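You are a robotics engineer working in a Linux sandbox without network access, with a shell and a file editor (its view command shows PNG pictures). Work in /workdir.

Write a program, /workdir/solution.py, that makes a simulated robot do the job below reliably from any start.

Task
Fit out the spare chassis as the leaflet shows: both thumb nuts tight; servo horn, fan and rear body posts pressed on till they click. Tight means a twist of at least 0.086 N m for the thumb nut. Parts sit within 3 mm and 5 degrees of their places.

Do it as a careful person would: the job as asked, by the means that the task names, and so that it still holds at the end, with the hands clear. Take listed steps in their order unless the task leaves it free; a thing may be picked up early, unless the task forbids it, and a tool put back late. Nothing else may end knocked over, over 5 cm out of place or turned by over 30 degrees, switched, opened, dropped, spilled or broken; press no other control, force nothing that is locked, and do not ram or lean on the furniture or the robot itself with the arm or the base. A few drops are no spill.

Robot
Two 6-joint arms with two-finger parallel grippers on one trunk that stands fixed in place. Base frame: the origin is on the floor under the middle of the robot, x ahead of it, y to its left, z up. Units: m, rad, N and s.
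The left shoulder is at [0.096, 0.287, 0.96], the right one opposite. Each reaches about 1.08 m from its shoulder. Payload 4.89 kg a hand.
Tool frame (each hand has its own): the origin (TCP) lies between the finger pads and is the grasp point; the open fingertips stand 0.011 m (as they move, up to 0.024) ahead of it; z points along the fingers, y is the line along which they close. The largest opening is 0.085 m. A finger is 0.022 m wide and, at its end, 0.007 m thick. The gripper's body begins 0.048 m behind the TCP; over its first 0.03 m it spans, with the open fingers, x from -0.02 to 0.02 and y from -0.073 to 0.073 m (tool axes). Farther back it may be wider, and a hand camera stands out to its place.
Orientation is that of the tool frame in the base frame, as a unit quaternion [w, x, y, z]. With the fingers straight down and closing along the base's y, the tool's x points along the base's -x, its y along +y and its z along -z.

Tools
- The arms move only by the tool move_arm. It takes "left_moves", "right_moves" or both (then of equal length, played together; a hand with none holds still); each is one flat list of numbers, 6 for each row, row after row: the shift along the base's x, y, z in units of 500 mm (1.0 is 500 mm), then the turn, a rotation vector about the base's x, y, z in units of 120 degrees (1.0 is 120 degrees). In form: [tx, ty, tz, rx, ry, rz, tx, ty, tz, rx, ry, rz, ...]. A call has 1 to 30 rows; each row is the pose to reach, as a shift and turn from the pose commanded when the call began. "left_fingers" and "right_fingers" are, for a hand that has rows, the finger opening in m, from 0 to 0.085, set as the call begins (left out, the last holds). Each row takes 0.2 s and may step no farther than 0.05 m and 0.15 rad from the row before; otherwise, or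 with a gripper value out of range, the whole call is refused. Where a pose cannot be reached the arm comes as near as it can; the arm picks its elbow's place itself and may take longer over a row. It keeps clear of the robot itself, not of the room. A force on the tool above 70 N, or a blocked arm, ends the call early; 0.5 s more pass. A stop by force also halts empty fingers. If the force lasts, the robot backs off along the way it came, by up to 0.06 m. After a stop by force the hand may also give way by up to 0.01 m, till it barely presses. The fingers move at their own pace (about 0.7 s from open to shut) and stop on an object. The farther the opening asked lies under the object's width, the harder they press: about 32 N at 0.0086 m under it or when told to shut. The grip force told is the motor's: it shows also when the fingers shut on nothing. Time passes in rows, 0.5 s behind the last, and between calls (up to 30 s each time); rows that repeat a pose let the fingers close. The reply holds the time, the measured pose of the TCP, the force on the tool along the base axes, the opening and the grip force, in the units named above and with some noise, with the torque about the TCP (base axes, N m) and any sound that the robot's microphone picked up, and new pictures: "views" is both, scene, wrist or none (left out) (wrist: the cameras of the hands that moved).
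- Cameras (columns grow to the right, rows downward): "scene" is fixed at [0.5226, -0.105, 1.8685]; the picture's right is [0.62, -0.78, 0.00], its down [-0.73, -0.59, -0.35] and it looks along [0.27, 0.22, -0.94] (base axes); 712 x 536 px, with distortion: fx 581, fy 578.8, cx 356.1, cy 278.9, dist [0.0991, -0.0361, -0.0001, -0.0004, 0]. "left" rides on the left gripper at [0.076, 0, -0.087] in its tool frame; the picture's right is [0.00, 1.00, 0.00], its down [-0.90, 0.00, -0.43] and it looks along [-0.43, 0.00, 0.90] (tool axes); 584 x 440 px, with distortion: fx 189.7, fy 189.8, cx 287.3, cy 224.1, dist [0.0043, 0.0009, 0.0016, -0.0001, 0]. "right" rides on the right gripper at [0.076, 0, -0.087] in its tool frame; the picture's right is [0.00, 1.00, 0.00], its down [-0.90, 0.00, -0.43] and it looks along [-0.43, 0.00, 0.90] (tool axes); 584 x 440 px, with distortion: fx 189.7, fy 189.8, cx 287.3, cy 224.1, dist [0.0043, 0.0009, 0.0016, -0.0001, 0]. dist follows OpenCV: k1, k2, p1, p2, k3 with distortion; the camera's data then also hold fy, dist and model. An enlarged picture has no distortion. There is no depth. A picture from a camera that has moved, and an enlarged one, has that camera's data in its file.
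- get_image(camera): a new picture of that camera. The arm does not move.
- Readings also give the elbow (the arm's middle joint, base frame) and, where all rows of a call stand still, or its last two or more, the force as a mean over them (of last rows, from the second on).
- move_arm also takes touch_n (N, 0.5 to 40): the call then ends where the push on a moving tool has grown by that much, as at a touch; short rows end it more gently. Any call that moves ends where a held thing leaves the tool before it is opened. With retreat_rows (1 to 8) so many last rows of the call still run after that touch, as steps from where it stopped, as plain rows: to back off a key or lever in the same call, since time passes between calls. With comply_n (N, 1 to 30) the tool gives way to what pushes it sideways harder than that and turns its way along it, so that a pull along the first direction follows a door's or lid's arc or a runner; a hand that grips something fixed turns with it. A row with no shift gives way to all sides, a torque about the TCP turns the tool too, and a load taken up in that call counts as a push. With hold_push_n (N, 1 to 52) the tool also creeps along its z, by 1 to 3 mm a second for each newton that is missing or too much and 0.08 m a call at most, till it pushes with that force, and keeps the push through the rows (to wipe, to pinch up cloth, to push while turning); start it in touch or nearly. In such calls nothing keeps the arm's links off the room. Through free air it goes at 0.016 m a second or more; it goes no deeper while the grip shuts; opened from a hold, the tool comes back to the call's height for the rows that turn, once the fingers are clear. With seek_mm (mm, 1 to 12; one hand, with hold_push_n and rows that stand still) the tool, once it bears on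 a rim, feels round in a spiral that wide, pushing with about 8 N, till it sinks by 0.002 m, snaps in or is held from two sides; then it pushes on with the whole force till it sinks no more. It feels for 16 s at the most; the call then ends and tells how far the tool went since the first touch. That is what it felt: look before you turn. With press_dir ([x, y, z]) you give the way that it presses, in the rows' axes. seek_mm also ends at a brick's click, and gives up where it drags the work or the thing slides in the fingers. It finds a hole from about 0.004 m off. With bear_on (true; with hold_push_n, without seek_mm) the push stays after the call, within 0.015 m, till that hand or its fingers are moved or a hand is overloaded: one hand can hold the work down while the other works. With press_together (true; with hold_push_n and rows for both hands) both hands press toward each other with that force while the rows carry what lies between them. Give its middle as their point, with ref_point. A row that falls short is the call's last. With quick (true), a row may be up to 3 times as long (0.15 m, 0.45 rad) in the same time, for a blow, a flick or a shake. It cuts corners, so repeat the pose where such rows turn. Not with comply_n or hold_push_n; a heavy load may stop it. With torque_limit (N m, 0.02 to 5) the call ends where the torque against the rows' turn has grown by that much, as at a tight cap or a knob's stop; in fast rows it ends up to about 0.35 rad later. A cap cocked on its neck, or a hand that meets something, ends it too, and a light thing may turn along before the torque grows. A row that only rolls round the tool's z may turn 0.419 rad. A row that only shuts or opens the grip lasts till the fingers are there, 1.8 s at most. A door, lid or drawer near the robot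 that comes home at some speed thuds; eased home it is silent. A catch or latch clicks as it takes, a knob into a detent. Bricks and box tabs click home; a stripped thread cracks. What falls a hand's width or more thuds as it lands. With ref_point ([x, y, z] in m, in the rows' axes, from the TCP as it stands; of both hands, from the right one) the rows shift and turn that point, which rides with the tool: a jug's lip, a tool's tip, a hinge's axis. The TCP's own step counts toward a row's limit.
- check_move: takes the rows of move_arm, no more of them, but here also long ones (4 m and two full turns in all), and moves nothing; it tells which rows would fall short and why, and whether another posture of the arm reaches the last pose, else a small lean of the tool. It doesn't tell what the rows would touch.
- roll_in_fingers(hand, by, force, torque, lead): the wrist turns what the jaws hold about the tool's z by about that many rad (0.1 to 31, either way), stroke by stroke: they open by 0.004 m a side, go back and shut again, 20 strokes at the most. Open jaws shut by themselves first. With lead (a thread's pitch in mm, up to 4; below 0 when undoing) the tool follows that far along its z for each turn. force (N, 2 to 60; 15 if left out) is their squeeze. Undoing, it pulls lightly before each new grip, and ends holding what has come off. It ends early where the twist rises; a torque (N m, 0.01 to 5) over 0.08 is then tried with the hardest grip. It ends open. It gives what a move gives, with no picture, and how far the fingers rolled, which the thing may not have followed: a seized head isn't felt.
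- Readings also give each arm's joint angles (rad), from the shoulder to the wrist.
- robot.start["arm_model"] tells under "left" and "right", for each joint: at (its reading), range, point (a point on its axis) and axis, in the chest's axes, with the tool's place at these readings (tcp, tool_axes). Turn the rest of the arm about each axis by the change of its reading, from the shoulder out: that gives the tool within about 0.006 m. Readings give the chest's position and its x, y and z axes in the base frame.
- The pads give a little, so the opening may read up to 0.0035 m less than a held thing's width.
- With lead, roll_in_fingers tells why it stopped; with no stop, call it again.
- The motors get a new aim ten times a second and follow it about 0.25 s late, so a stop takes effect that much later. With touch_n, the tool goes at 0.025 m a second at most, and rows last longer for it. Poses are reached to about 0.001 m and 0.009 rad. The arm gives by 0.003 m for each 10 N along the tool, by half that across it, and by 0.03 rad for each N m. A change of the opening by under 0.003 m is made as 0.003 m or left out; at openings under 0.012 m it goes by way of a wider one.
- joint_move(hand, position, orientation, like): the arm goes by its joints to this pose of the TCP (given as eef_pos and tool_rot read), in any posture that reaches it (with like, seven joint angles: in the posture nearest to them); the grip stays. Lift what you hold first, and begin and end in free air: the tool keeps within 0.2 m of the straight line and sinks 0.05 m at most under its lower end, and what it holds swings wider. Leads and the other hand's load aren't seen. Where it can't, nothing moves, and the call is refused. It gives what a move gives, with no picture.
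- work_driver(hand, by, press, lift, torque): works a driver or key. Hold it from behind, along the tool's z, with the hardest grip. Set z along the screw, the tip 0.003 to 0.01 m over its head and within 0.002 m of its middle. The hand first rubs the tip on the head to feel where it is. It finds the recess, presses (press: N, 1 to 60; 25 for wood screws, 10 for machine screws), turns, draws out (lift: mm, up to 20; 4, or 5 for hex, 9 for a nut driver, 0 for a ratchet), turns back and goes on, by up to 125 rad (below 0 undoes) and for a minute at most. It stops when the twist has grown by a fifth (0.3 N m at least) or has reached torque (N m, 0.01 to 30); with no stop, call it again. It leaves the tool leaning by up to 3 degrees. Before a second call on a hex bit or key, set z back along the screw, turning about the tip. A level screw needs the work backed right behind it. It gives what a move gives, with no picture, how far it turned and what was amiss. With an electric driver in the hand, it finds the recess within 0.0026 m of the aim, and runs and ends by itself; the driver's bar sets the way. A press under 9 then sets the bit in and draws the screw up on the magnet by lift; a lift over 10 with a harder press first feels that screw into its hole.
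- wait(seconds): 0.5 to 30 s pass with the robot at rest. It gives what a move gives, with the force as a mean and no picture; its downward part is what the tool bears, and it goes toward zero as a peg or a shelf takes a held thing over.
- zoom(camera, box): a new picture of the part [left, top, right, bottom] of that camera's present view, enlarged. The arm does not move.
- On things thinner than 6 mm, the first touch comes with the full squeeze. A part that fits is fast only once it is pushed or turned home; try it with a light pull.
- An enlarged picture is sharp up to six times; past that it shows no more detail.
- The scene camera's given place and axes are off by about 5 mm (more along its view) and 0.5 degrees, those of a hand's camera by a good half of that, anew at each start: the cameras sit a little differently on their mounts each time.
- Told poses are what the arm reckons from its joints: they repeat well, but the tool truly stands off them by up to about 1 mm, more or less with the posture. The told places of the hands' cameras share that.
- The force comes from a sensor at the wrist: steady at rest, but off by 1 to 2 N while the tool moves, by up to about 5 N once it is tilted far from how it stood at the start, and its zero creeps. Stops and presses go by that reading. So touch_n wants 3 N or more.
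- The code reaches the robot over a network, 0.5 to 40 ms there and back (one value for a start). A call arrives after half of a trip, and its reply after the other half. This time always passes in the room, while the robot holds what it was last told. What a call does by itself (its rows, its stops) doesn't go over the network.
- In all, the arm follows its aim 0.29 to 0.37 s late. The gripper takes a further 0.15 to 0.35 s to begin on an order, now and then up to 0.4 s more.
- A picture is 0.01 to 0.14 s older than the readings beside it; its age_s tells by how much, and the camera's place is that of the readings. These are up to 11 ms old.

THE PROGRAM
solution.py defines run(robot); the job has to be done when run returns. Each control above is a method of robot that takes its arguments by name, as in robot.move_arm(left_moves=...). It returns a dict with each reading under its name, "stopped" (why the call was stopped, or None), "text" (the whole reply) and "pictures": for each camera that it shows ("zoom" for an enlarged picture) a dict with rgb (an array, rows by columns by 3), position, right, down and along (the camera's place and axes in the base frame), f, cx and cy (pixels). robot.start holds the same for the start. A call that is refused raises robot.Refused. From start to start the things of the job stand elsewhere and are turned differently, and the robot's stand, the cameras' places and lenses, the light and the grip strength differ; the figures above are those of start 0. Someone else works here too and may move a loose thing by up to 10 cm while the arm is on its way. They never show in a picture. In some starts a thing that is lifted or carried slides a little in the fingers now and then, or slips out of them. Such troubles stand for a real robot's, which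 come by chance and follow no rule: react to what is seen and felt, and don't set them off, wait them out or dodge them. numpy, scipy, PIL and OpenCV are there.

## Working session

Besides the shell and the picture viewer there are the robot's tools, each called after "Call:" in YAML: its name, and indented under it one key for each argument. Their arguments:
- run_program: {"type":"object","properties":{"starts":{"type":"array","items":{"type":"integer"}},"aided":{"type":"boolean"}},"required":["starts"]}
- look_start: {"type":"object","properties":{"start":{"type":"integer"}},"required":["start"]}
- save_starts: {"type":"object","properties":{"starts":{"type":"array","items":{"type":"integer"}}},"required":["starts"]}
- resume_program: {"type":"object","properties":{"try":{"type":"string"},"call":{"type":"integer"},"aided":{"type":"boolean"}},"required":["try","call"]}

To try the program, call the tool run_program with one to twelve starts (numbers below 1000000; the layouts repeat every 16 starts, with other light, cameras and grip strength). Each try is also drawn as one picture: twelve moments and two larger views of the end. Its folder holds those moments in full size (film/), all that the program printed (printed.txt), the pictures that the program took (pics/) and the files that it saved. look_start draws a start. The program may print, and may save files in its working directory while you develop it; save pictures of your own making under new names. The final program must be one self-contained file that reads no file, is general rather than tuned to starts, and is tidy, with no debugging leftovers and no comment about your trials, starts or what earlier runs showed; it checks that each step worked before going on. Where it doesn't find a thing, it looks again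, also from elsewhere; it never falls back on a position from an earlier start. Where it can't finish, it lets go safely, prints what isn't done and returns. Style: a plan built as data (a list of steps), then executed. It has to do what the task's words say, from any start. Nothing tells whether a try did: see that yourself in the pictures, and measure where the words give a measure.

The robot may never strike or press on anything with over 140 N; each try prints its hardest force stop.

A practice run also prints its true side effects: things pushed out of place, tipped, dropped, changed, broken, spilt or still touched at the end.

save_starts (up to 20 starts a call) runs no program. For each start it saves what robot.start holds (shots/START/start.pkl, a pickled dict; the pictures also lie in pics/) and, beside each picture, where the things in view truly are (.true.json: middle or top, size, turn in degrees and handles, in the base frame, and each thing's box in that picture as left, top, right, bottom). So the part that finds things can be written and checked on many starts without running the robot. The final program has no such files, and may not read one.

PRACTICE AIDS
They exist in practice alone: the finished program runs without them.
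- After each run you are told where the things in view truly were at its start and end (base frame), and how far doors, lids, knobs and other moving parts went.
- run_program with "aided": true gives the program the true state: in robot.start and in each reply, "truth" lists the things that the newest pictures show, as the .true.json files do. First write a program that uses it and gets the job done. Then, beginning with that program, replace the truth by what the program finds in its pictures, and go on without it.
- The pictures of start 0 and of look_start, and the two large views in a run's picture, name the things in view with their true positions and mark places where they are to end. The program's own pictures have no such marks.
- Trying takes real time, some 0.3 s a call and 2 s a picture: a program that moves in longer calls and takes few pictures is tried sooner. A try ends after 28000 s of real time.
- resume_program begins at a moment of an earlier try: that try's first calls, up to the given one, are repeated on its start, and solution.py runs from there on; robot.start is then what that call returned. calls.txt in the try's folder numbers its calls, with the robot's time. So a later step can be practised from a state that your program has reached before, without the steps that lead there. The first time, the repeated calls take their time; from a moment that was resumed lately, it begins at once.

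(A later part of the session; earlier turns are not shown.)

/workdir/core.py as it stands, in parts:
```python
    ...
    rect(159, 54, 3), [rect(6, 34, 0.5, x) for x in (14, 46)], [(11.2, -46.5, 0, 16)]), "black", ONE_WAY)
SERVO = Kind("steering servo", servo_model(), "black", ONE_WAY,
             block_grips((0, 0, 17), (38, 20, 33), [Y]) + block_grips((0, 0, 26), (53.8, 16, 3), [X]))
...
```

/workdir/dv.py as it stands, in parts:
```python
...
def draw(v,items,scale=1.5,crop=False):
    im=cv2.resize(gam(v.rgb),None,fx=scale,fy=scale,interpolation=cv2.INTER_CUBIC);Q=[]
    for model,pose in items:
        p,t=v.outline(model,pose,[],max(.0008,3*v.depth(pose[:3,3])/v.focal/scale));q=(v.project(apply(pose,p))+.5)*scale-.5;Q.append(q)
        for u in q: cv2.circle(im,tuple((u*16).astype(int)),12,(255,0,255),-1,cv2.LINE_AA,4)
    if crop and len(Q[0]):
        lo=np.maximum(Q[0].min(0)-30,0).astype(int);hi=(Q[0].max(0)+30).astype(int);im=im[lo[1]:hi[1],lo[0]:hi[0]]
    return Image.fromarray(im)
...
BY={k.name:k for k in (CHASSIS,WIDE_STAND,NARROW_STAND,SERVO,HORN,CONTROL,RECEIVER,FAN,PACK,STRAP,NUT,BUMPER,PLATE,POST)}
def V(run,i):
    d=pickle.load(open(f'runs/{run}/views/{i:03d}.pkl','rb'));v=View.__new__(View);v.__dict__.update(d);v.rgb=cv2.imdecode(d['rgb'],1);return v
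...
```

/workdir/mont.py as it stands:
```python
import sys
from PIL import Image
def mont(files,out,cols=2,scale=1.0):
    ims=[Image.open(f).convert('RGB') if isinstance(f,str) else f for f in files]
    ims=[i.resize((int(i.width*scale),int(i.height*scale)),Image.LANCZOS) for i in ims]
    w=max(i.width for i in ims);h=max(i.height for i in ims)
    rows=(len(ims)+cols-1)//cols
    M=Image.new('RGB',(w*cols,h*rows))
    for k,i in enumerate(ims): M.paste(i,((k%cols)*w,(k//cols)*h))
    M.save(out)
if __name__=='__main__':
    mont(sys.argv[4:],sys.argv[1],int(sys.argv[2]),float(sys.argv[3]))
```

View /workdir/v/a.png

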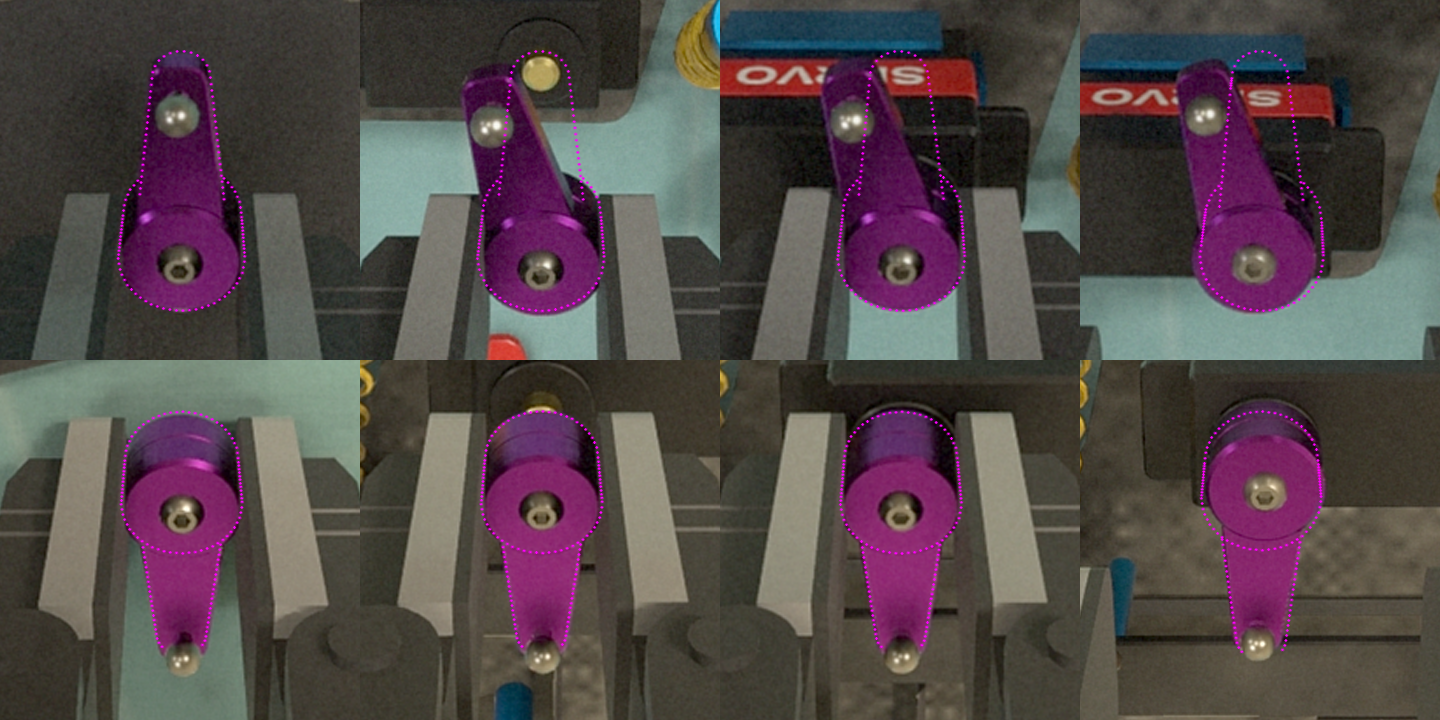

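```bash
cd /workdir && export OMP_NUM_THREADS=1; sed -n '/STATE 13/,$p' runs/027_start35/log.txt | grep "locate\|  view" | head -4 | cut -c1-140; sed -n '/STATE 3 /,/PRINT/p' runs/027_start37/log.txt | grep -v "^> \(find\|insp\)" | cut -c1-140 | tail -12; sed -n '/STATE 10/,/PRINT.*no way/p' runs/027_start41/log.txt | grep "  view\|locate\|PRINT\|confirm\|held\|route\|left [-0-9]" | tail -22 | cut -c1-140; grep -A14 Traceback runs/027_start36/log.txt | grep -v "~~\|\^\^" | tail -7 | cut -c1-160
```

```text
  view 129 zoom 5.1
  view 130 zoom 4.5
= locate body post  [1076.6  420.3  742.3] T79.9 y-11.5  0.012 -> 0.61 [1074.9  421.4  745.7] T94.2 y1.1 [6s]
  view 131 zoom 4.9
  #189 346s move 17 finge=0.085 -> [973.3 442.1 918.8] L12 F[-0.4  1.   0. ] Mz-0.04 w85.1 g0  
  view 49 zoom 5.9
  #192 349s move 4 finge=0.085 -> [917.6 513.7 919.1] L12 F[0.6 1.4 1.2] Mz-0.04 w85.1 g0  
  view 50 zoom 6.0
  fit refit chassis share 0.00 d[0. 0. 0.] r[0. 0. 0.] -> [788.7 276.3 740. ] T0.0 y-91.8
= locate receiver  [975.8 480.  743. ] T0.0 y37.5  0.012 -> 0.96 [978.6 480.7 740. ] T0.0 y35.6 
= inspect  receiver -> True [2s]
= route   receiver receiver -> left c3.8 lean 15/15 w26/38/34 True [3s]
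> pick  receiver left c3.8 lean 15/15 w26/38/34
! pick the left arm has no free way
! mount the left arm has no free way
PRINT At the receiver: the left arm has no free way.
  left 65.2
  view 136 zoom 2.1
  held foam bumper share 0.57/0.87 d[-0.04 -0.   -1.51] r[ 0.03 -0.2  -0.21]
  view 137 zoom 2.0
  held foam bumper share 0.85/0.86 d[ 0.03 -0.02 -0.04] r[0.04 0.   0.01]
  left 76.1
  left 67.1
  #735 1352s move 4 hold_=8 seek_=3 -> [817.  338.7 774.3] L8 F[0.6 0.  1.1] Mz-0.01 w34.9 g6 stopped in row 4 (left hand): it sank and bear
  left -3.5
> confirm  foam bumper foam bumper 0
  view 138 zoom 2.4
  view 139 zoom 2.2
  view 140 zoom 2.1
= locate foam bumper  [815.6 337.4 743.5] T0.1 y-90.6  0.012 -> 0.552 [815.9 335.6 743.4] T0.0 y-92.1 [11s]
! confirm the foam bumper does not sit in its place
  confirmed foam bumper shares [0.3 0.3] off 4.3 0.3
PRINT At the foam bumper: the foam bumper does not sit in its place.
  view 141 zoom 2.1
  view 142 zoom 2.2
= locate foam bumper  [815.9 335.6 743.4] T0.0 y-92.1  0.012 -> 0.545 [816.  335.6 743.5] T0.0 y-92.1 [8s]
! route there is no way to take the foam bumper
PRINT At the foam bumper: there is no way to take the foam bumper.
    try: r = f(*a, **k)
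  File "solution.py", line 1956, in carry_out
    self.mount(part, step)
  File "solution.py", line 2034, in g
    try: r = f(*a, **k)
  File "solution.py", line 1854, in mount
    route, final = self.bench.route(list(self.arms.values()), part, step)
```

```bash
cd /workdir && grep "locate\|PRINT\|matches steer\|route\|left the tool\|  view" runs/027_start36/log.txt | sed -n '/route/,$p' | sed -e 's/steering servo//g' -e 's/stopped in row.*left the tool.*/LEFT/' -e 's/  */ /g' -e 's/zoom.*//' | awk '/ view/{printf "v%s ",$2;next}{print}' | cut -c1-170 | head -30
```

```text
= route -> left c0.3 lean 0/0 w20/32/28 True [5s]
v15 v16  #60 118s move 14 -> [684.2 311.9 865.3] L0 F[-0.8 0. 0.9] Mz0.00 w0.0 g20 LEFT
! line_up the left arm did not arrive (LEFT
! put_in_place the left arm did not arrive (LEFT
! mount the left arm did not arrive (LEFT
PRINT At the : the left arm did not arrive (LEFT
v17 v18 = locate [683.6 312.3 740.1] T0.2 y-24.1 0.012 -> 0.453 [644.1 301.7 750.2] T89.6 y-29.7 [12s]
v19 v20  matches [8s]
 matches tumbled 0.59 [660.1 328.9 750.6] T83.0 y-30.7 | 0.55 [660. 328.7 750.6] T83.0 y-30.7 [63s]
v21 v22 = locate [660.1 328.9 750.6] T83.0 y-30.7 0.012 -> 0.795 [660.9 331. 750.5] T90.1 y-29.9 [10s]
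= route -> left c2.2 lean 60/30 w54/66/62 False [7s]
v23 v24 v25 v26 v27 = locate [860.1 90.2 740.6] T0.2 y90.3 0.012 -> 0.893 [860.6 89.9 740.1] T0.0 y90.3 [3s]
= route -> left c0.4 lean 0/0 w20/32/28 True 
v28 v29 v30  #115 261s move 2 -> [797.1 97. 802.4] L0 F[-0.6 -0.5 0.4] Mz0.00 w0.0 g18 LEFT
! line_up the left arm did not arrive (LEFT
! put_in_place the left arm did not arrive (LEFT
! mount the left arm did not arrive (LEFT
PRINT At the : the left arm did not arrive (LEFT
v31 v32 = locate [797. 97.6 743.8] T0.2 y-95.9 0.012 -> 0.361 [845.7 97.3 748. ] T62.3 y-89.6 [16s]
v33 v34  matches 0.09 [788.3 325.1 740. ] T0.0 y179.7 | 0.08 [828.9 93.4 740. ] T0.0 y80.0 [7s]
 matches tumbled 0.22 [843.3 90.1 752. ] T65.5 y-100.1 | 0.08 [770.2 319.6 764. ] T90.0 y90.0 [54s]
v35 v36 = locate [843.3 90.1 752. ] T65.5 y-100.1 0.012 -> 0.675 [814.2 95.8 766.7] T119.9 y79.7 [14s]
= route -> left c0.7 lean 0/0 w54/66/62 False [2s]
v37 v38 v39 v40 v41 = locate [859.7 89.6 766.1] T119.7 y90.3 0.012 -> 0.428 [885.4 88.7 750.1] T92.3 y90.0 [12s]
v42 v43  matches 0.08 [867. 90.5 740. ] T0.0 y92.4 [4s]
 matches tumbled 0.35 [885. 90.2 764.7] T112.1 y-83.2 [41s]
v44 v45 = locate [885. 90.2 764.7] T112.1 y-83.2 0.012 -> 0.419 [884.2 90. 751.2] T89.2 y90.0 [11s]
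v46 v47 v48  matches [5s]
 matches tumbled 0.33 [886.7 89.1 759.2] T104.6 y-90.0 [42s]
v49 v50 = locate [886.7 89.1 759.2] T104.6 y-90.0 0.012 -> 0.437 [884.7 89.8 750.6] T89.9 y-89.5 [9s]
```

```bash
cd /workdir && export OMP_NUM_THREADS=1; python3 - <<'E'
from dv import *
I=[]
for run,i,j,n in (('027_start36',35,37,'steering'),('027_start36',44,46,'steering'),('027_start36',49,51,'steering'),('027_start41',138,139,'foam'),('027_start41',140,141,'foam'),('027_start35',130,131,'post')):
    v=V(run,i);it=[(BY[m].model,p) for m,p,h,s in V(run,j).things if (n in m or (m=='chassis' and n=='foam')) and p is not None]
    if n=='steering' and i>40: it=[(SERVO.model,p) for m,p,h,s in V(run,i).things if n in m]
    I.append(draw(v,it,.85))
mont(I,'v/a.png',3)
E
sed -n '/STATE 10/,/PRINT.*no way/p' runs/027_start41/log.txt | grep "refit chassis" | tail -7 | cut -c12-130
```

```text
 chassis share 0.85 d[ 0.42 -0.26 -0.41] r[-0.   -0.02 -0.01] -> [810.8 160.7 740.3] T0.0 y-91.7
 chassis share 0.82 d[-0.29  0.17  0.11] r[-0.01 -0.01 -0.01] -> [810.5 160.8 740.4] T0.0 y-91.7
 chassis share 0.83 d[ 0.38 -0.15 -0.18] r[ 0.    0.01 -0.03] -> [810.9 160.7 740.2] T0.0 y-91.7
 chassis share 0.84 d[-0.28  0.11  0.29] r[ 0.   -0.   -0.03] -> [810.6 160.8 740.5] T0.0 y-91.7
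 chassis share 0.39 d[ 4.54  0.98 -0.37] r[-0.01 -0.01  2.26] -> [815.1 161.8 740.1] T0.0 y-89.5
 chassis share 0.44 d[ 0.25 -0.52  0.08] r[0.02 0.02 0.28] -> [810.8 160.3 740.6] T0.0 y-91.4
 chassis share 0.41 d[ 0.44 -0.56  0.22] r[0.02 0.   0.35] -> [811.  160.2 740.7] T0.0 y-91.4
```

View /workdir/v/a.png

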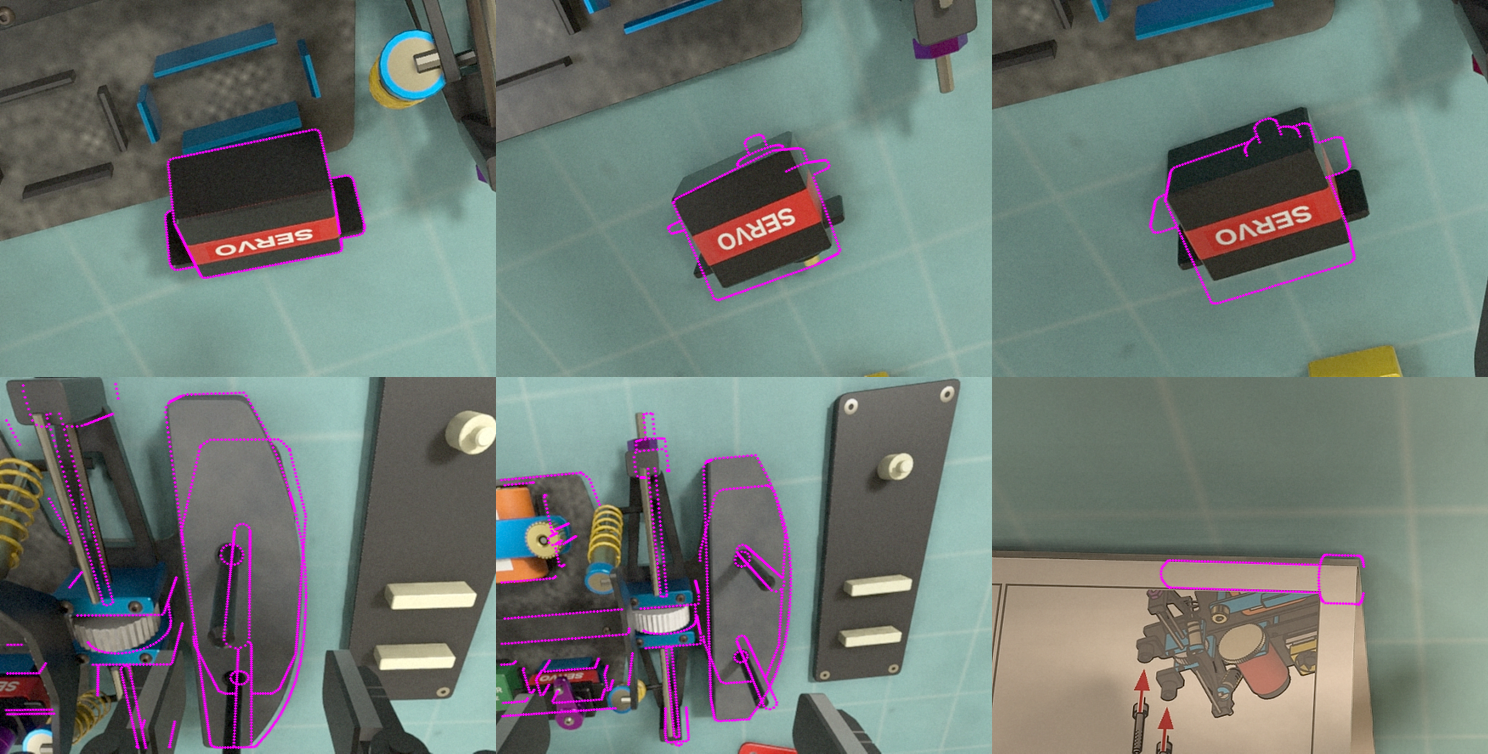

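```bash
cd /workdir && wc -l src/*.py && cat src/70_job.py
```

```text
   184 src/10_geo.py
   225 src/20_models.py
   208 src/30_view.py
   215 src/35_find.py
   175 src/40_arm.py
   259 src/50_plan.py
   221 src/60_bench.py
   499 src/70_job.py
  1986 total

# ---------------------------------------------------------------------------- doing the job

PARKING = {"right": make_pose((0.55, -0.5, 1.1), DOWN), "left": make_pose((0.55, 0.6, 1.1), DOWN)}
OVERVIEW = (("right", -0.22), ("left", 0.15), ("left", 0.52))
ATTEMPTS = 7
SQUEEZE = 20 * MM
SETTLING, SLIPPING = (0.5, 0.3, 0.15, 0.2, 0.3, 0.4), (0.7, 0.3, 2, 0.2, 3, 0.4)
SLIPS = [(slide * MM, swung * DEG) for slide in (0, 2, 4, 6, 9, -2, -5) for swung in (0, 6, -6)]
PUSHES = (10, 16, 22, 30, 40)
STROKE, MOST_STROKES = 68 * DEG, 48
NUT_LOOSE, NUT_LIGHT, NUT_FIRM = 22 * MM, 12 * MM, 0.0
SNUG, TIGHT_ENOUGH, TIGHT = 0.05, 0.11, 0.14


def round_about(point, reach):
    return grid((reach, reach, 0), (2, 2, 1)) + point


def way_out(hand):
    """The most upward direction that runs between the fingers."""
    return unit(UP - hand[:3, Y] * hand[2, Y])


class Job:
    """The arms, what they know of the bench, and the moves that every step is made of."""

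    def __init__(self, robot):
        self.readings = dict(robot.start)
        self.arms = {name: Arm(robot, name, self.readings) for name in PARKING}
        self.bench = Bench()
        self.active = None
        self.grip_width = 0.0
        self.chassis_lost = False

    # ------------------------------------------------------------------------ getting about

    def go(self, arm, goal, opening=None, load=None):
        """Takes a hand to a pose by a free way, with the other arm parked."""
        if self.active not in (None, arm):
            self.park()
        self.active = arm
        gaps = {round(gap / MM) for gap in (arm.width, opening) if gap is not None}
        points = [part for gap in gaps for part in hand_points(gap)[1:]]
        if load:
            points += [apply(load.held, solid.surface(7 * MM)) for solid in load.kind.model if solid.has_body]
        way = way_to(arm, self.bench.relief(load), goal, thinned(np.concatenate(points)))
        if opening is not None and way[0][2, 3] > arm.aim[2, 3] + MM:
            arm.travel(way[0])
        arm.travel(*way, opening=opening)

    def park(self):
        if self.active:
            self.go(self.active, PARKING[self.active.name])
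        self.active = None

    # ------------------------------------------------------------------------ looking

    def calibrate(self, arm):
        """Finds how the hand's camera sits, from its own finger pads."""
        views = []
        for opening in (0.06, 0.025):
            arm.set_fingers(opening)
            pads = np.concatenate([solid.corners for solid in finger_model(opening) if solid.exact])
            views.append(arm.look(apply(arm.pose, np.r_[pads + 8 * MM, pads - [8 * MM, 8 * MM, 0]])))
        arm.set_fingers(WIDE_OPEN)
        error, share = mount_error(views)
        if share < 0.7:
            raise Trouble(f"the {arm.name} camera does not show its fingers")
        arm.mount_error = error

    def overview(self, aside=0.0):
        """Pictures of the whole table."""
        views = []
        for name, y in OVERVIEW:
            arm = self.arms[name]
            self.go(arm, make_pose((0.816 - abs(aside) / 2, y + aside, 1.073), DOWN), WIDE_OPEN)
            if np.array_equal(arm.mount_error, np.eye(4)):
                self.calibrate(arm)
            views.append(arm.look(grid((0.27, 0.3, 0), (2, 2, 1)) + [0.84, y, TABLE]))
        return views

    def survey(self):
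        """Finds the chassis and every other thing on the table, going close to those that are in doubt."""
        bench = self.bench
        for aside in (0.0, 0.06, -0.06):
            doubtful = []
            try:
                views = self.overview(aside)
            except Trouble as trouble:
                print(f"Looking over the table: {trouble}.")
                continue
            bench.map_mat(views)
            for thing in bench.things:
                quality, thing.pose = next(iter(bench.matches(thing, views)), (0.0, None))
                doubtful += [thing] * bool(thing.kind.grips and quality < 0.5 + 0.1 * (thing.kind is POST))
            if bench.chassis.pose is not None and self.refit(bench.chassis, views, 6 * MM):
                break
        else:
            raise Trouble("the chassis was not found")
        bench.map_clutter(views)
        for part in sorted(doubtful, key=lambda part: -part.kind.size[Z]):
            try:
                self.find(part)
            except Trouble as trouble:
                print(f"Looking over the table: {trouble}.")

    def views_of(self, point, frame, baseline=np.eye(3)[1], distance=0.10):
        """Two pictures of a point from different sides, each taking in the frame; none where no arm gets there."""
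        relief = self.bench.relief()
        for arm in sorted(self.arms.values(), key=lambda arm: np.linalg.norm(arm.base - point) - 0.1 * (arm is self.active)):
            pair = viewpoints(arm, relief, point, baseline, distance)
            if pair is not None:
                views = []
                for pose in sorted(pair, key=lambda pose: difference(pose, arm.aim)[0]):
                    self.go(arm, pose, WIDE_OPEN)
                    views.append(arm.look(frame))
                return views
        return []

    def inspect(self, part):
        """Looks at a part from near by to find just how it lies; tells whether it is there."""
        bench = self.bench
        longest = part.pose[:3, part.kind.size[:2].argmax()]
        baseline = unit(np.cross(UP, longest)) if abs(longest[2]) < 0.9 else np.eye(3)[1]
        views = self.views_of(part.middle, part.box(0.025), baseline)
        if not views:
            return False
        for thing in bench.things:
            if not thing.kind.grips and thing.pose is not None and thing.is_near(part):
                self.refit(thing, views, 3 * MM)
        evidence = [Evidence(view, bench.known(part)) for view in views]
        merit, pose = locate(part.kind, evidence, part.pose, bench.known(part, near=part), 0.012)
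        if merit > 0.5:
            # Both ends of a nut look alike.
            part.pose = NUT.overturned(pose) if part.kind is NUT and pose[:3, Z] @ part.pose[:3, Z] < 0 else pose
        return merit > 0.5

    def guesses(self, part):
        """Poses where a part may be, from ever wider searches."""
        bench, last = self.bench, part.pose
        spots = [apply(bench.chassis.pose, np.array([x, 0, 0.02])) for x in (-0.09, 0.09)]
        if last is not None:
            yield last
            spots.insert(0, apply(last, part.kind.middle))
        searches = spots[:-2] + [0.0] + spots[-2:] + [0.09, -0.09]
        for where in searches:
            part.pose = None
            views = self.views_of(where, round_about(where, 0.13), distance=0.16) if np.ndim(where) else self.overview(where)
            if views:
                matches = bench.matches(part, views)
                if not matches or matches[0][0] < 0.5:
                    matches = sorted(matches + bench.matches(part, views, True), key=lambda match: -match[0])
                yield from (pose for quality, pose in matches[:2] if quality > 0.15)

    def find(self, part):
        """Makes sure where a loose part is, searching for it if need be."""
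        for part.pose in self.guesses(part):
            if self.inspect(part):
                return
        part.pose = None
        raise Trouble(f"the {part.kind.name} was not found")

    def find_chassis(self):
        for aside in (0.0, 0.06, -0.06):
            views = self.overview(aside)
            for _, pose in self.bench.matches(self.bench.chassis, views)[:2]:
                self.bench.move(self.bench.chassis, pose)
                if self.refit(self.bench.chassis, views, 6 * MM):
                    self.chassis_lost = False
                    return
        raise Trouble("the chassis was not found")

    def sight(self, view, thing):
        """A thing in a view, with what may hide it there."""
        return view.sight(thing.kind.model, self.bench.known(thing, near=thing) + [view.fingers])

    def refit(self, thing, views, reach):
        """Follows a thing that lies level and may have shifted a little; tells whether it was seen."""
        height = self.bench.place_of(thing.step)[2, 3] if thing.step else TABLE
        pose, share = fit_edges([self.sight(view, thing) for view in views], thing.pose, (3, 3, 0.3, 0.05, 0.05, 1),
                                reach, levelled(thing.pose, height))
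        if share > 0.5:
            self.bench.move(thing, pose)
        return share > 0.5

    def follow_chassis(self, *views):
        self.chassis_lost = not any(self.refit(self.bench.chassis, views, reach * MM) for reach in (3, 8))
        if self.chassis_lost:
            raise Trouble("the chassis is not where it was")

    def learn_held(self, view, part):
        """Notes how a part that was just gripped sits in the fingers, and the edges that show on it."""
        part.pose = view.hand @ part.held
        if not part.kind.squash:
            pose, share = fit_edges([self.sight(view, part)], part.pose, SETTLING, 1.5 * MM, axes=view.hand[:3, :3])
            part.pose = pose if share > 0.5 else part.pose
        part.held, part.edges = inverse(view.hand) @ part.pose, view.edges_on(part.kind.model, part.pose)
        if len(part.edges[0]) < 30:
            raise Trouble(f"the {part.kind.name} does not show in the fingers")

    def follow_held(self, view, part):
        """Finds how the part sits in the fingers, where it may have slid or swung; tells whether it was seen."""
        part.pose = expected = view.hand @ part.held
        sights, axes = [(view, lambda pose: part.edges)], view.hand[:3, :3]
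        pose, share = fit_edges(sights, expected, SETTLING, 1 * MM, axes=axes)
        pinch = apply(view.hand, UP * (fingertip(view.width) - 5 * MM))
        for slide, swung in SLIPS:
            start = make_pose(pinch - UP * slide, turn(axes[:, 1] * swung)) @ shifted(expected, -pinch)
            other = fit_edges(sights, start, SLIPPING, 1.5 * MM, axes=axes)
            if other[1] - 0.1 > share:
                pose, share = other[0], other[1] - 0.1
        if share > 0.4:
            part.pose, part.held = pose, inverse(view.hand) @ pose
        return share > 0.4

    # ------------------------------------------------------------------------ handling

    def pick(self, part, route):
        arm, kind = route.arm, part.kind
        part.pose = route.source
        hand = part.pose @ route.grasp
        back = way_out(hand)
        self.go(arm, shifted(hand, back * 0.05), route.opening)
        view = arm.look(part.box(0.01))
        pose, share = fit_edges([self.sight(view, part)], part.pose, (2, 2, 0.2, 0.3, 0.3, 2))
        if share < 0.45:
            raise Trouble(f"the {kind.name} is no longer where it was")
        part.pose, hand = pose, pose @ route.grasp
        arm.travel(shifted(hand, back * 0.035))
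        if arm.move(hand, stride=5 * MM, touch_n=4) and arm.pose[2, 3] > hand[2, 3] + 1.5 * MM:
            raise Trouble(f"the fingers met something on the way to the {kind.name}")
        held = inverse(arm.pose) @ part.pose
        held[1, 3] = inverse(route.grasp)[1, 3]
        arm.set_fingers(route.width - (kind.squash or SQUEEZE))
        if not -max(4 * MM, kind.squash - MM) < arm.width - route.width < 2 * MM:
            arm.set_fingers(max(route.opening, arm.width + 5 * MM))
            raise Trouble(f"the fingers did not close on the {kind.name}")
        part.held, self.grip_width = held, arm.width
        self.learn_held(arm.look(part.box(0.004), 3.2), part)

    def lift(self, arm, part, step):
        """Lifts a gripped part; tells whether it came, which one that is already fast in its place does not."""
        at_place = np.linalg.norm(part.middle - apply(self.bench.place_of(step), part.kind.middle)) < 7 * MM
        if at_place and step.fastening in ("click", "screw"):
            return not arm.move(raised(arm.aim, 0.015), stride=3 * MM, touch_n=4)
        arm.travel(raised(arm.aim, 0.015), stride=5 * MM)
        return True

    def still_held(self, arm):
        return arm.width > self.grip_width - 1.5 * MM

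    def carry(self, arm, part, pose):
        """Brings a held part to a pose."""
        self.go(arm, pose @ inverse(part.held), load=part)
        if not self.still_held(arm):
            raise Trouble(f"the {part.kind.name} slipped out of the fingers")

    def let_go(self, arm, part, opening):
        part.pose, part.held = arm.pose @ part.held, None
        arm.set_fingers(opening)
        arm.travel(shifted(arm.aim, way_out(arm.aim) * 0.035), stride=0.015)

    def set_down(self, arm, part, target, opening):
        """Leaves a part on the mat, to take it again another way."""
        self.carry(arm, part, raised(target, 0.03))
        self.follow_held(arm.look(apply(arm.pose @ part.held, part.kind.corners), 3), part)
        hand = target @ inverse(part.held)
        if arm.reaches(hand) and lean_of(hand) < 65 * DEG:
            arm.travel(raised(hand, 0.022))
        arm.lower(arm.pose[2, 3] - apply(arm.pose @ part.held, part.kind.corners)[:, 2].min() + TABLE - 3 * MM, 3)
        self.let_go(arm, part, opening)

    def line_up(self, arm, part, step, turned):
        """Brings a held part right over its place, looking at both on the way down."""
        bench, height, views = self.bench, (step.entry + 7) * MM, []
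        clear = max(CARRY_HEIGHT - bench.place_of(step)[2, 3], height + (35 if step.base is not CHASSIS else 8) * MM)
        self.carry(arm, part, raised(bench.place_of(step) @ turned, clear))
        while len(views) < 4:
            part.pose = arm.pose @ part.held
            views.append(arm.look(np.r_[part.box(0.004), round_about(bench.place_of(step)[:3, 3], 0.06)]))
            if not (self.still_held(arm) and self.follow_held(views[-1], part)):
                raise Trouble(f"the {part.kind.name} is not in the fingers as it was")
            self.follow_chassis(views[-1])
            if step.base is not CHASSIS:
                self.refit(bench.base_of(step), views, 2 * MM)
            hand = bench.place_of(step) @ turned @ inverse(part.held)
            if not arm.reaches(hand) or bench.relief(part).crowding(raised(hand, (step.proud + 1.5) * MM), arm.width) == np.inf:
                raise Trouble(f"the fingers have no room as they now hold the {part.kind.name}")
            arm.travel(raised(hand, height))
            if np.less(difference(views[-1].hand, raised(hand, height)), (0.004, 0.03)).all():
                return
        raise Trouble(f"the {part.kind.name} could not be lined up")

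    def height_left(self, arm, part, step):
        return (arm.pose @ part.held)[2, 3] - self.bench.place_of(step)[2, 3]

    def seat(self, arm, part, step, feel):
        """Lowers a part into its place, feeling round for the way in if asked to; tells whether it went in."""
        def is_in():
            return arm.clicked or self.height_left(arm, part, step) < (step.proud + 2) * MM

        arm.clicked = False
        bottom = arm.pose[2, 3] - self.height_left(arm, part, step) + (step.proud if step.fastening == "slide" else -2) * MM
        arm.lower(bottom)
        if feel and not is_in() and self.height_left(arm, part, step) > (step.entry - 2) * MM:
            arm.press(8, seek_mm=3)
        if step.fastening == "click":
            for push in PUSHES:
                if push <= part.kind.friction and not arm.clicked and self.still_held(arm):
                    arm.press(push)
            if not arm.clicked:
                self.follow_held(arm.look(apply(arm.pose @ part.held, part.kind.corners), 3), part)
        elif not is_in():
            arm.lower(bottom, 9)
        return is_in()

    def press_home(self, arm, part, step):
        """Presses on a part that stands in the mouth of its place, with the fingertips, until it clicks."""
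        opening = max(0.0, self.grip_width - 13 * MM)
        top = apply(self.bench.place_of(step), UP * part.kind.size[Z])
        hand = make_pose(top + UP * fingertip(opening), swing(arm.aim[:3, Z], -UP) @ arm.aim[:3, :3])
        self.go(arm, raised(hand, 0.016), opening)
        arm.lower(hand[2, 3] - 7 * MM)
        for push in PUSHES[1:]:
            if not arm.clicked:
                arm.press(push)
        arm.travel(raised(arm.aim, 0.03), opening=opening + 0.03)
        if not arm.clicked:
            raise Trouble(f"the {part.kind.name} does not click")

    def put_in_place(self, part, route, step):
        arm = route.arm
        turned = make_pose(rotation=self.bench.place_of(step)[:3, :3].T @ route.target[:3, :3])
        for feel in (False, True, False, True):
            self.line_up(arm, part, step, turned)
            if self.seat(arm, part, step, feel):
                self.let_go(arm, part, route.release)
                if step.fastening == "click" and not arm.clicked:
                    self.press_home(arm, part, step)
                return
            arm.travel(raised(arm.aim, (step.entry + 12) * MM - self.height_left(arm, part, step)), stride=5 * MM)
        raise Trouble(f"the {part.kind.name} does not go into its place")

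    def confirm(self, part, step, height=0.0):
        """Checks in pictures that a part that was let go sits this far above its place."""
        bench = self.bench

        def in_place(leeway):
            return np.less(part.off_by(raised(bench.place_of(step), height)), (3 * MM * leeway, 5 * DEG * leeway)).all()

        part.step, part.pose = step, levelled(part.pose, bench.place_of(step)[2, 3] + height)
        view = self.active.look(np.r_[part.box(0.004), round_about(part.middle, 0.05)])
        self.refit(bench.chassis, [view], 3 * MM)
        starts = part.pose, shifted(part.pose, (raised(bench.place_of(step), height) - part.pose)[:3, 3])
        part.pose, share = max((fit_edges([self.sight(view, part)], start, (1.5, 1.5, 0.3, 0.3, 0.3, 3), 1.5 * MM)
                                for start in starts), key=lambda fit: fit[1])
        if not (share > 0.6 and in_place(0.8)):
            if not (self.inspect(part) and in_place(2 if step.fastening == "click" else 1)):
                part.step = None
                raise Trouble(f"the {part.kind.name} does not sit in its place")

    def mount(self, part, step):
        """Fetches a part, by way of the mat where one grasp will not do, and puts it in its place."""
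        for _ in range(6):
            self.find(part)
            route, final = self.bench.route(list(self.arms.values()), part, step)
            part.failed_grasps.append(route.family)
            self.pick(part, route)
            if not self.lift(route.arm, part, step):
                self.let_go(route.arm, part, route.opening)
                part.step, part.pose = step, self.bench.place_of(step)
                return
            if final:
                self.put_in_place(part, route, step)
                self.confirm(part, step, step.proud * MM if step.fastening == "screw" else 0.0)
                return
            self.set_down(route.arm, part, route.target, route.release)
            part.failed_grasps.pop()
        raise Trouble(f"the {part.kind.name} could not be brought upright")

    # ------------------------------------------------------------------------ screwing

    def stroke_start(self, step, half_turn):
        return self.bench.place_of(step) @ make_pose(UP * (3.5 * MM + fingertip(NUT.size[1])), half_turn @ DOWN)

    def reach_for_nut(self, step):
        """Puts the open fingers round a nut on its stud; gives the arm and which way round its hand is."""
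        def awkwardness(choice):
            arm, start = choice[0], self.stroke_start(step, choice[1])
            stretch, roll, _ = arm.posture(np.array([raised(start, 0.04), start @ make_pose(rotation=spin(STROKE))]))
            return abs(roll).max() + 100 * max(0.0, stretch.max() - 0.79) + 2 * (arm is not self.active)

        arm, half_turn = min(((arm, half_turn) for arm in self.arms.values() for half_turn in TWO_WAY), key=awkwardness)
        self.go(arm, raised(self.stroke_start(step, half_turn), 0.035), NUT_LOOSE + 4 * MM)
        self.follow_chassis(arm.look(round_about(self.bench.place_of(step)[:3, 3], 0.05)))
        start = self.stroke_start(step, half_turn)
        arm.travel(raised(start, 0.02))
        if arm.move(start, stride=5 * MM, touch_n=4) and arm.pose[2, 3] > start[2, 3] + 2 * MM:
            raise Trouble("the fingers met something on the way to the nut")
        return arm, half_turn

    def firm_stroke(self, arm, idle):
        """Turns on in small steps with the full grip until the nut is tight; gives the greatest steady twist felt."""
        twists, steady = [0.0, 0.0], 0.0
        while len(twists) < 17 and steady < TIGHT:
            arm.roll(STROKE / 15, NUT_FIRM)
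            twists.append(arm.twist - idle)
            steady = max(steady, np.mean(twists[-3:]))
        return steady

    def tighten(self, nut, step):
        """Runs a nut down its stud stroke by stroke, then makes it tight."""
        arm, half_turn = self.reach_for_nut(step)
        start, idle_twists, snug, twist = arm.aim, [], False, 0.0
        for stroke in range(1, MOST_STROKES + 1):
            idle_force = arm.force
            idle_twists.append(arm.twist)
            idle = np.mean(idle_twists[-15:])
            if snug:
                before, twist = twist, self.firm_stroke(arm, idle)
                tight, snug = twist >= TIGHT or min(before, twist) > TIGHT_ENOUGH, twist > SNUG
            else:
                stopped = arm.roll(STROKE, NUT_LIGHT, torque_limit=0.09)
                tight, snug = False, bool(stopped) or arm.twist - idle > 1.3 * SNUG
            gripped = abs(arm.width - NUT.size[1]) < 2 * MM
            if tight or not gripped or stroke == MOST_STROKES:
                break
            start = shifted(start, (arm.force - idle_force) * [1, 1, 0] * 0.07 * MM)
            arm.roll(turn_vector(inverse(arm.aim) @ start)[2], NUT_LOOSE, (start - arm.aim)[:3, 3])
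            if stroke % 12 == 0:
                self.follow_chassis(arm.look(round_about(self.bench.place_of(step)[:3, 3], 0.05)))
                start = self.stroke_start(step, half_turn)
        arm.set_fingers(NUT_LOOSE)
        arm.travel(raised(arm.aim, 0.035), stride=0.015)
        if gripped and not (tight or snug):
            nut.step, nut.pose = None, NUT.overturned(nut.pose)
            raise Trouble("the nut does not take the thread this way up")
        self.confirm(nut, step)
        if not (tight and gripped):
            raise Trouble("the nut is not tight yet")

    # ------------------------------------------------------------------------ steps

    def recover(self, part):
        """Backs out of a move that went wrong, and puts down what is still in the hand."""
        arm = self.active
        if part.held is None:
            if arm and arm.width < WIDE_OPEN - 8 * MM:
                arm.set_fingers(arm.width + 4 * MM)
        elif self.still_held(arm):
            self.set_down(arm, part, self.bench.place_aside(arm, part), arm.width + part.kind.squash + 10 * MM)
        else:
            part.pose, part.held = arm.pose @ part.held, None
            part.pose = raised(part.pose, self.bench.relief(part).ground(part.middle) - part.box(0)[:, 2].min())
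            del part.failed_grasps[-1:]

    def carry_out(self, step):
        """Does one step of the plan, trying again where something goes wrong."""
        loose = [thing for thing in self.bench.things if thing.kind is step.kind and not thing.step]
        part = min(loose, key=lambda thing: thing.pose is None)
        for attempt in range(ATTEMPTS):
            try:
                if attempt:
                    self.recover(part)
                if self.chassis_lost:
                    self.find_chassis()
                if not part.step:
                    self.mount(part, step)
                if step.fastening == "screw":
                    self.tighten(part, step)
                return
            except Trouble as trouble:
                print(f"At the {step.name}: {trouble}.")
        raise Trouble(f"the {step.name} could not be fitted")

    def finish(self):
        """Leaves the hands empty and clear."""
        for _ in range(3):
            try:
                for part in self.bench.things:
                    if part.held is not None:
                        self.recover(part)
                return self.park()
            except Trouble as trouble:
                print(f"Clearing the hands: {trouble}.")


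def run(robot):
    job, steps = Job(robot), list(PLAN)
    try:
        job.survey()
        while steps:
            job.carry_out(steps[0])
            steps.pop(0)
    except Trouble as trouble:
        print(f"Stopped: {trouble}.")
    job.finish()
    print("Not done: " + ", ".join(step.name for step in steps) + "." if steps else "The chassis is fitted out.")
```

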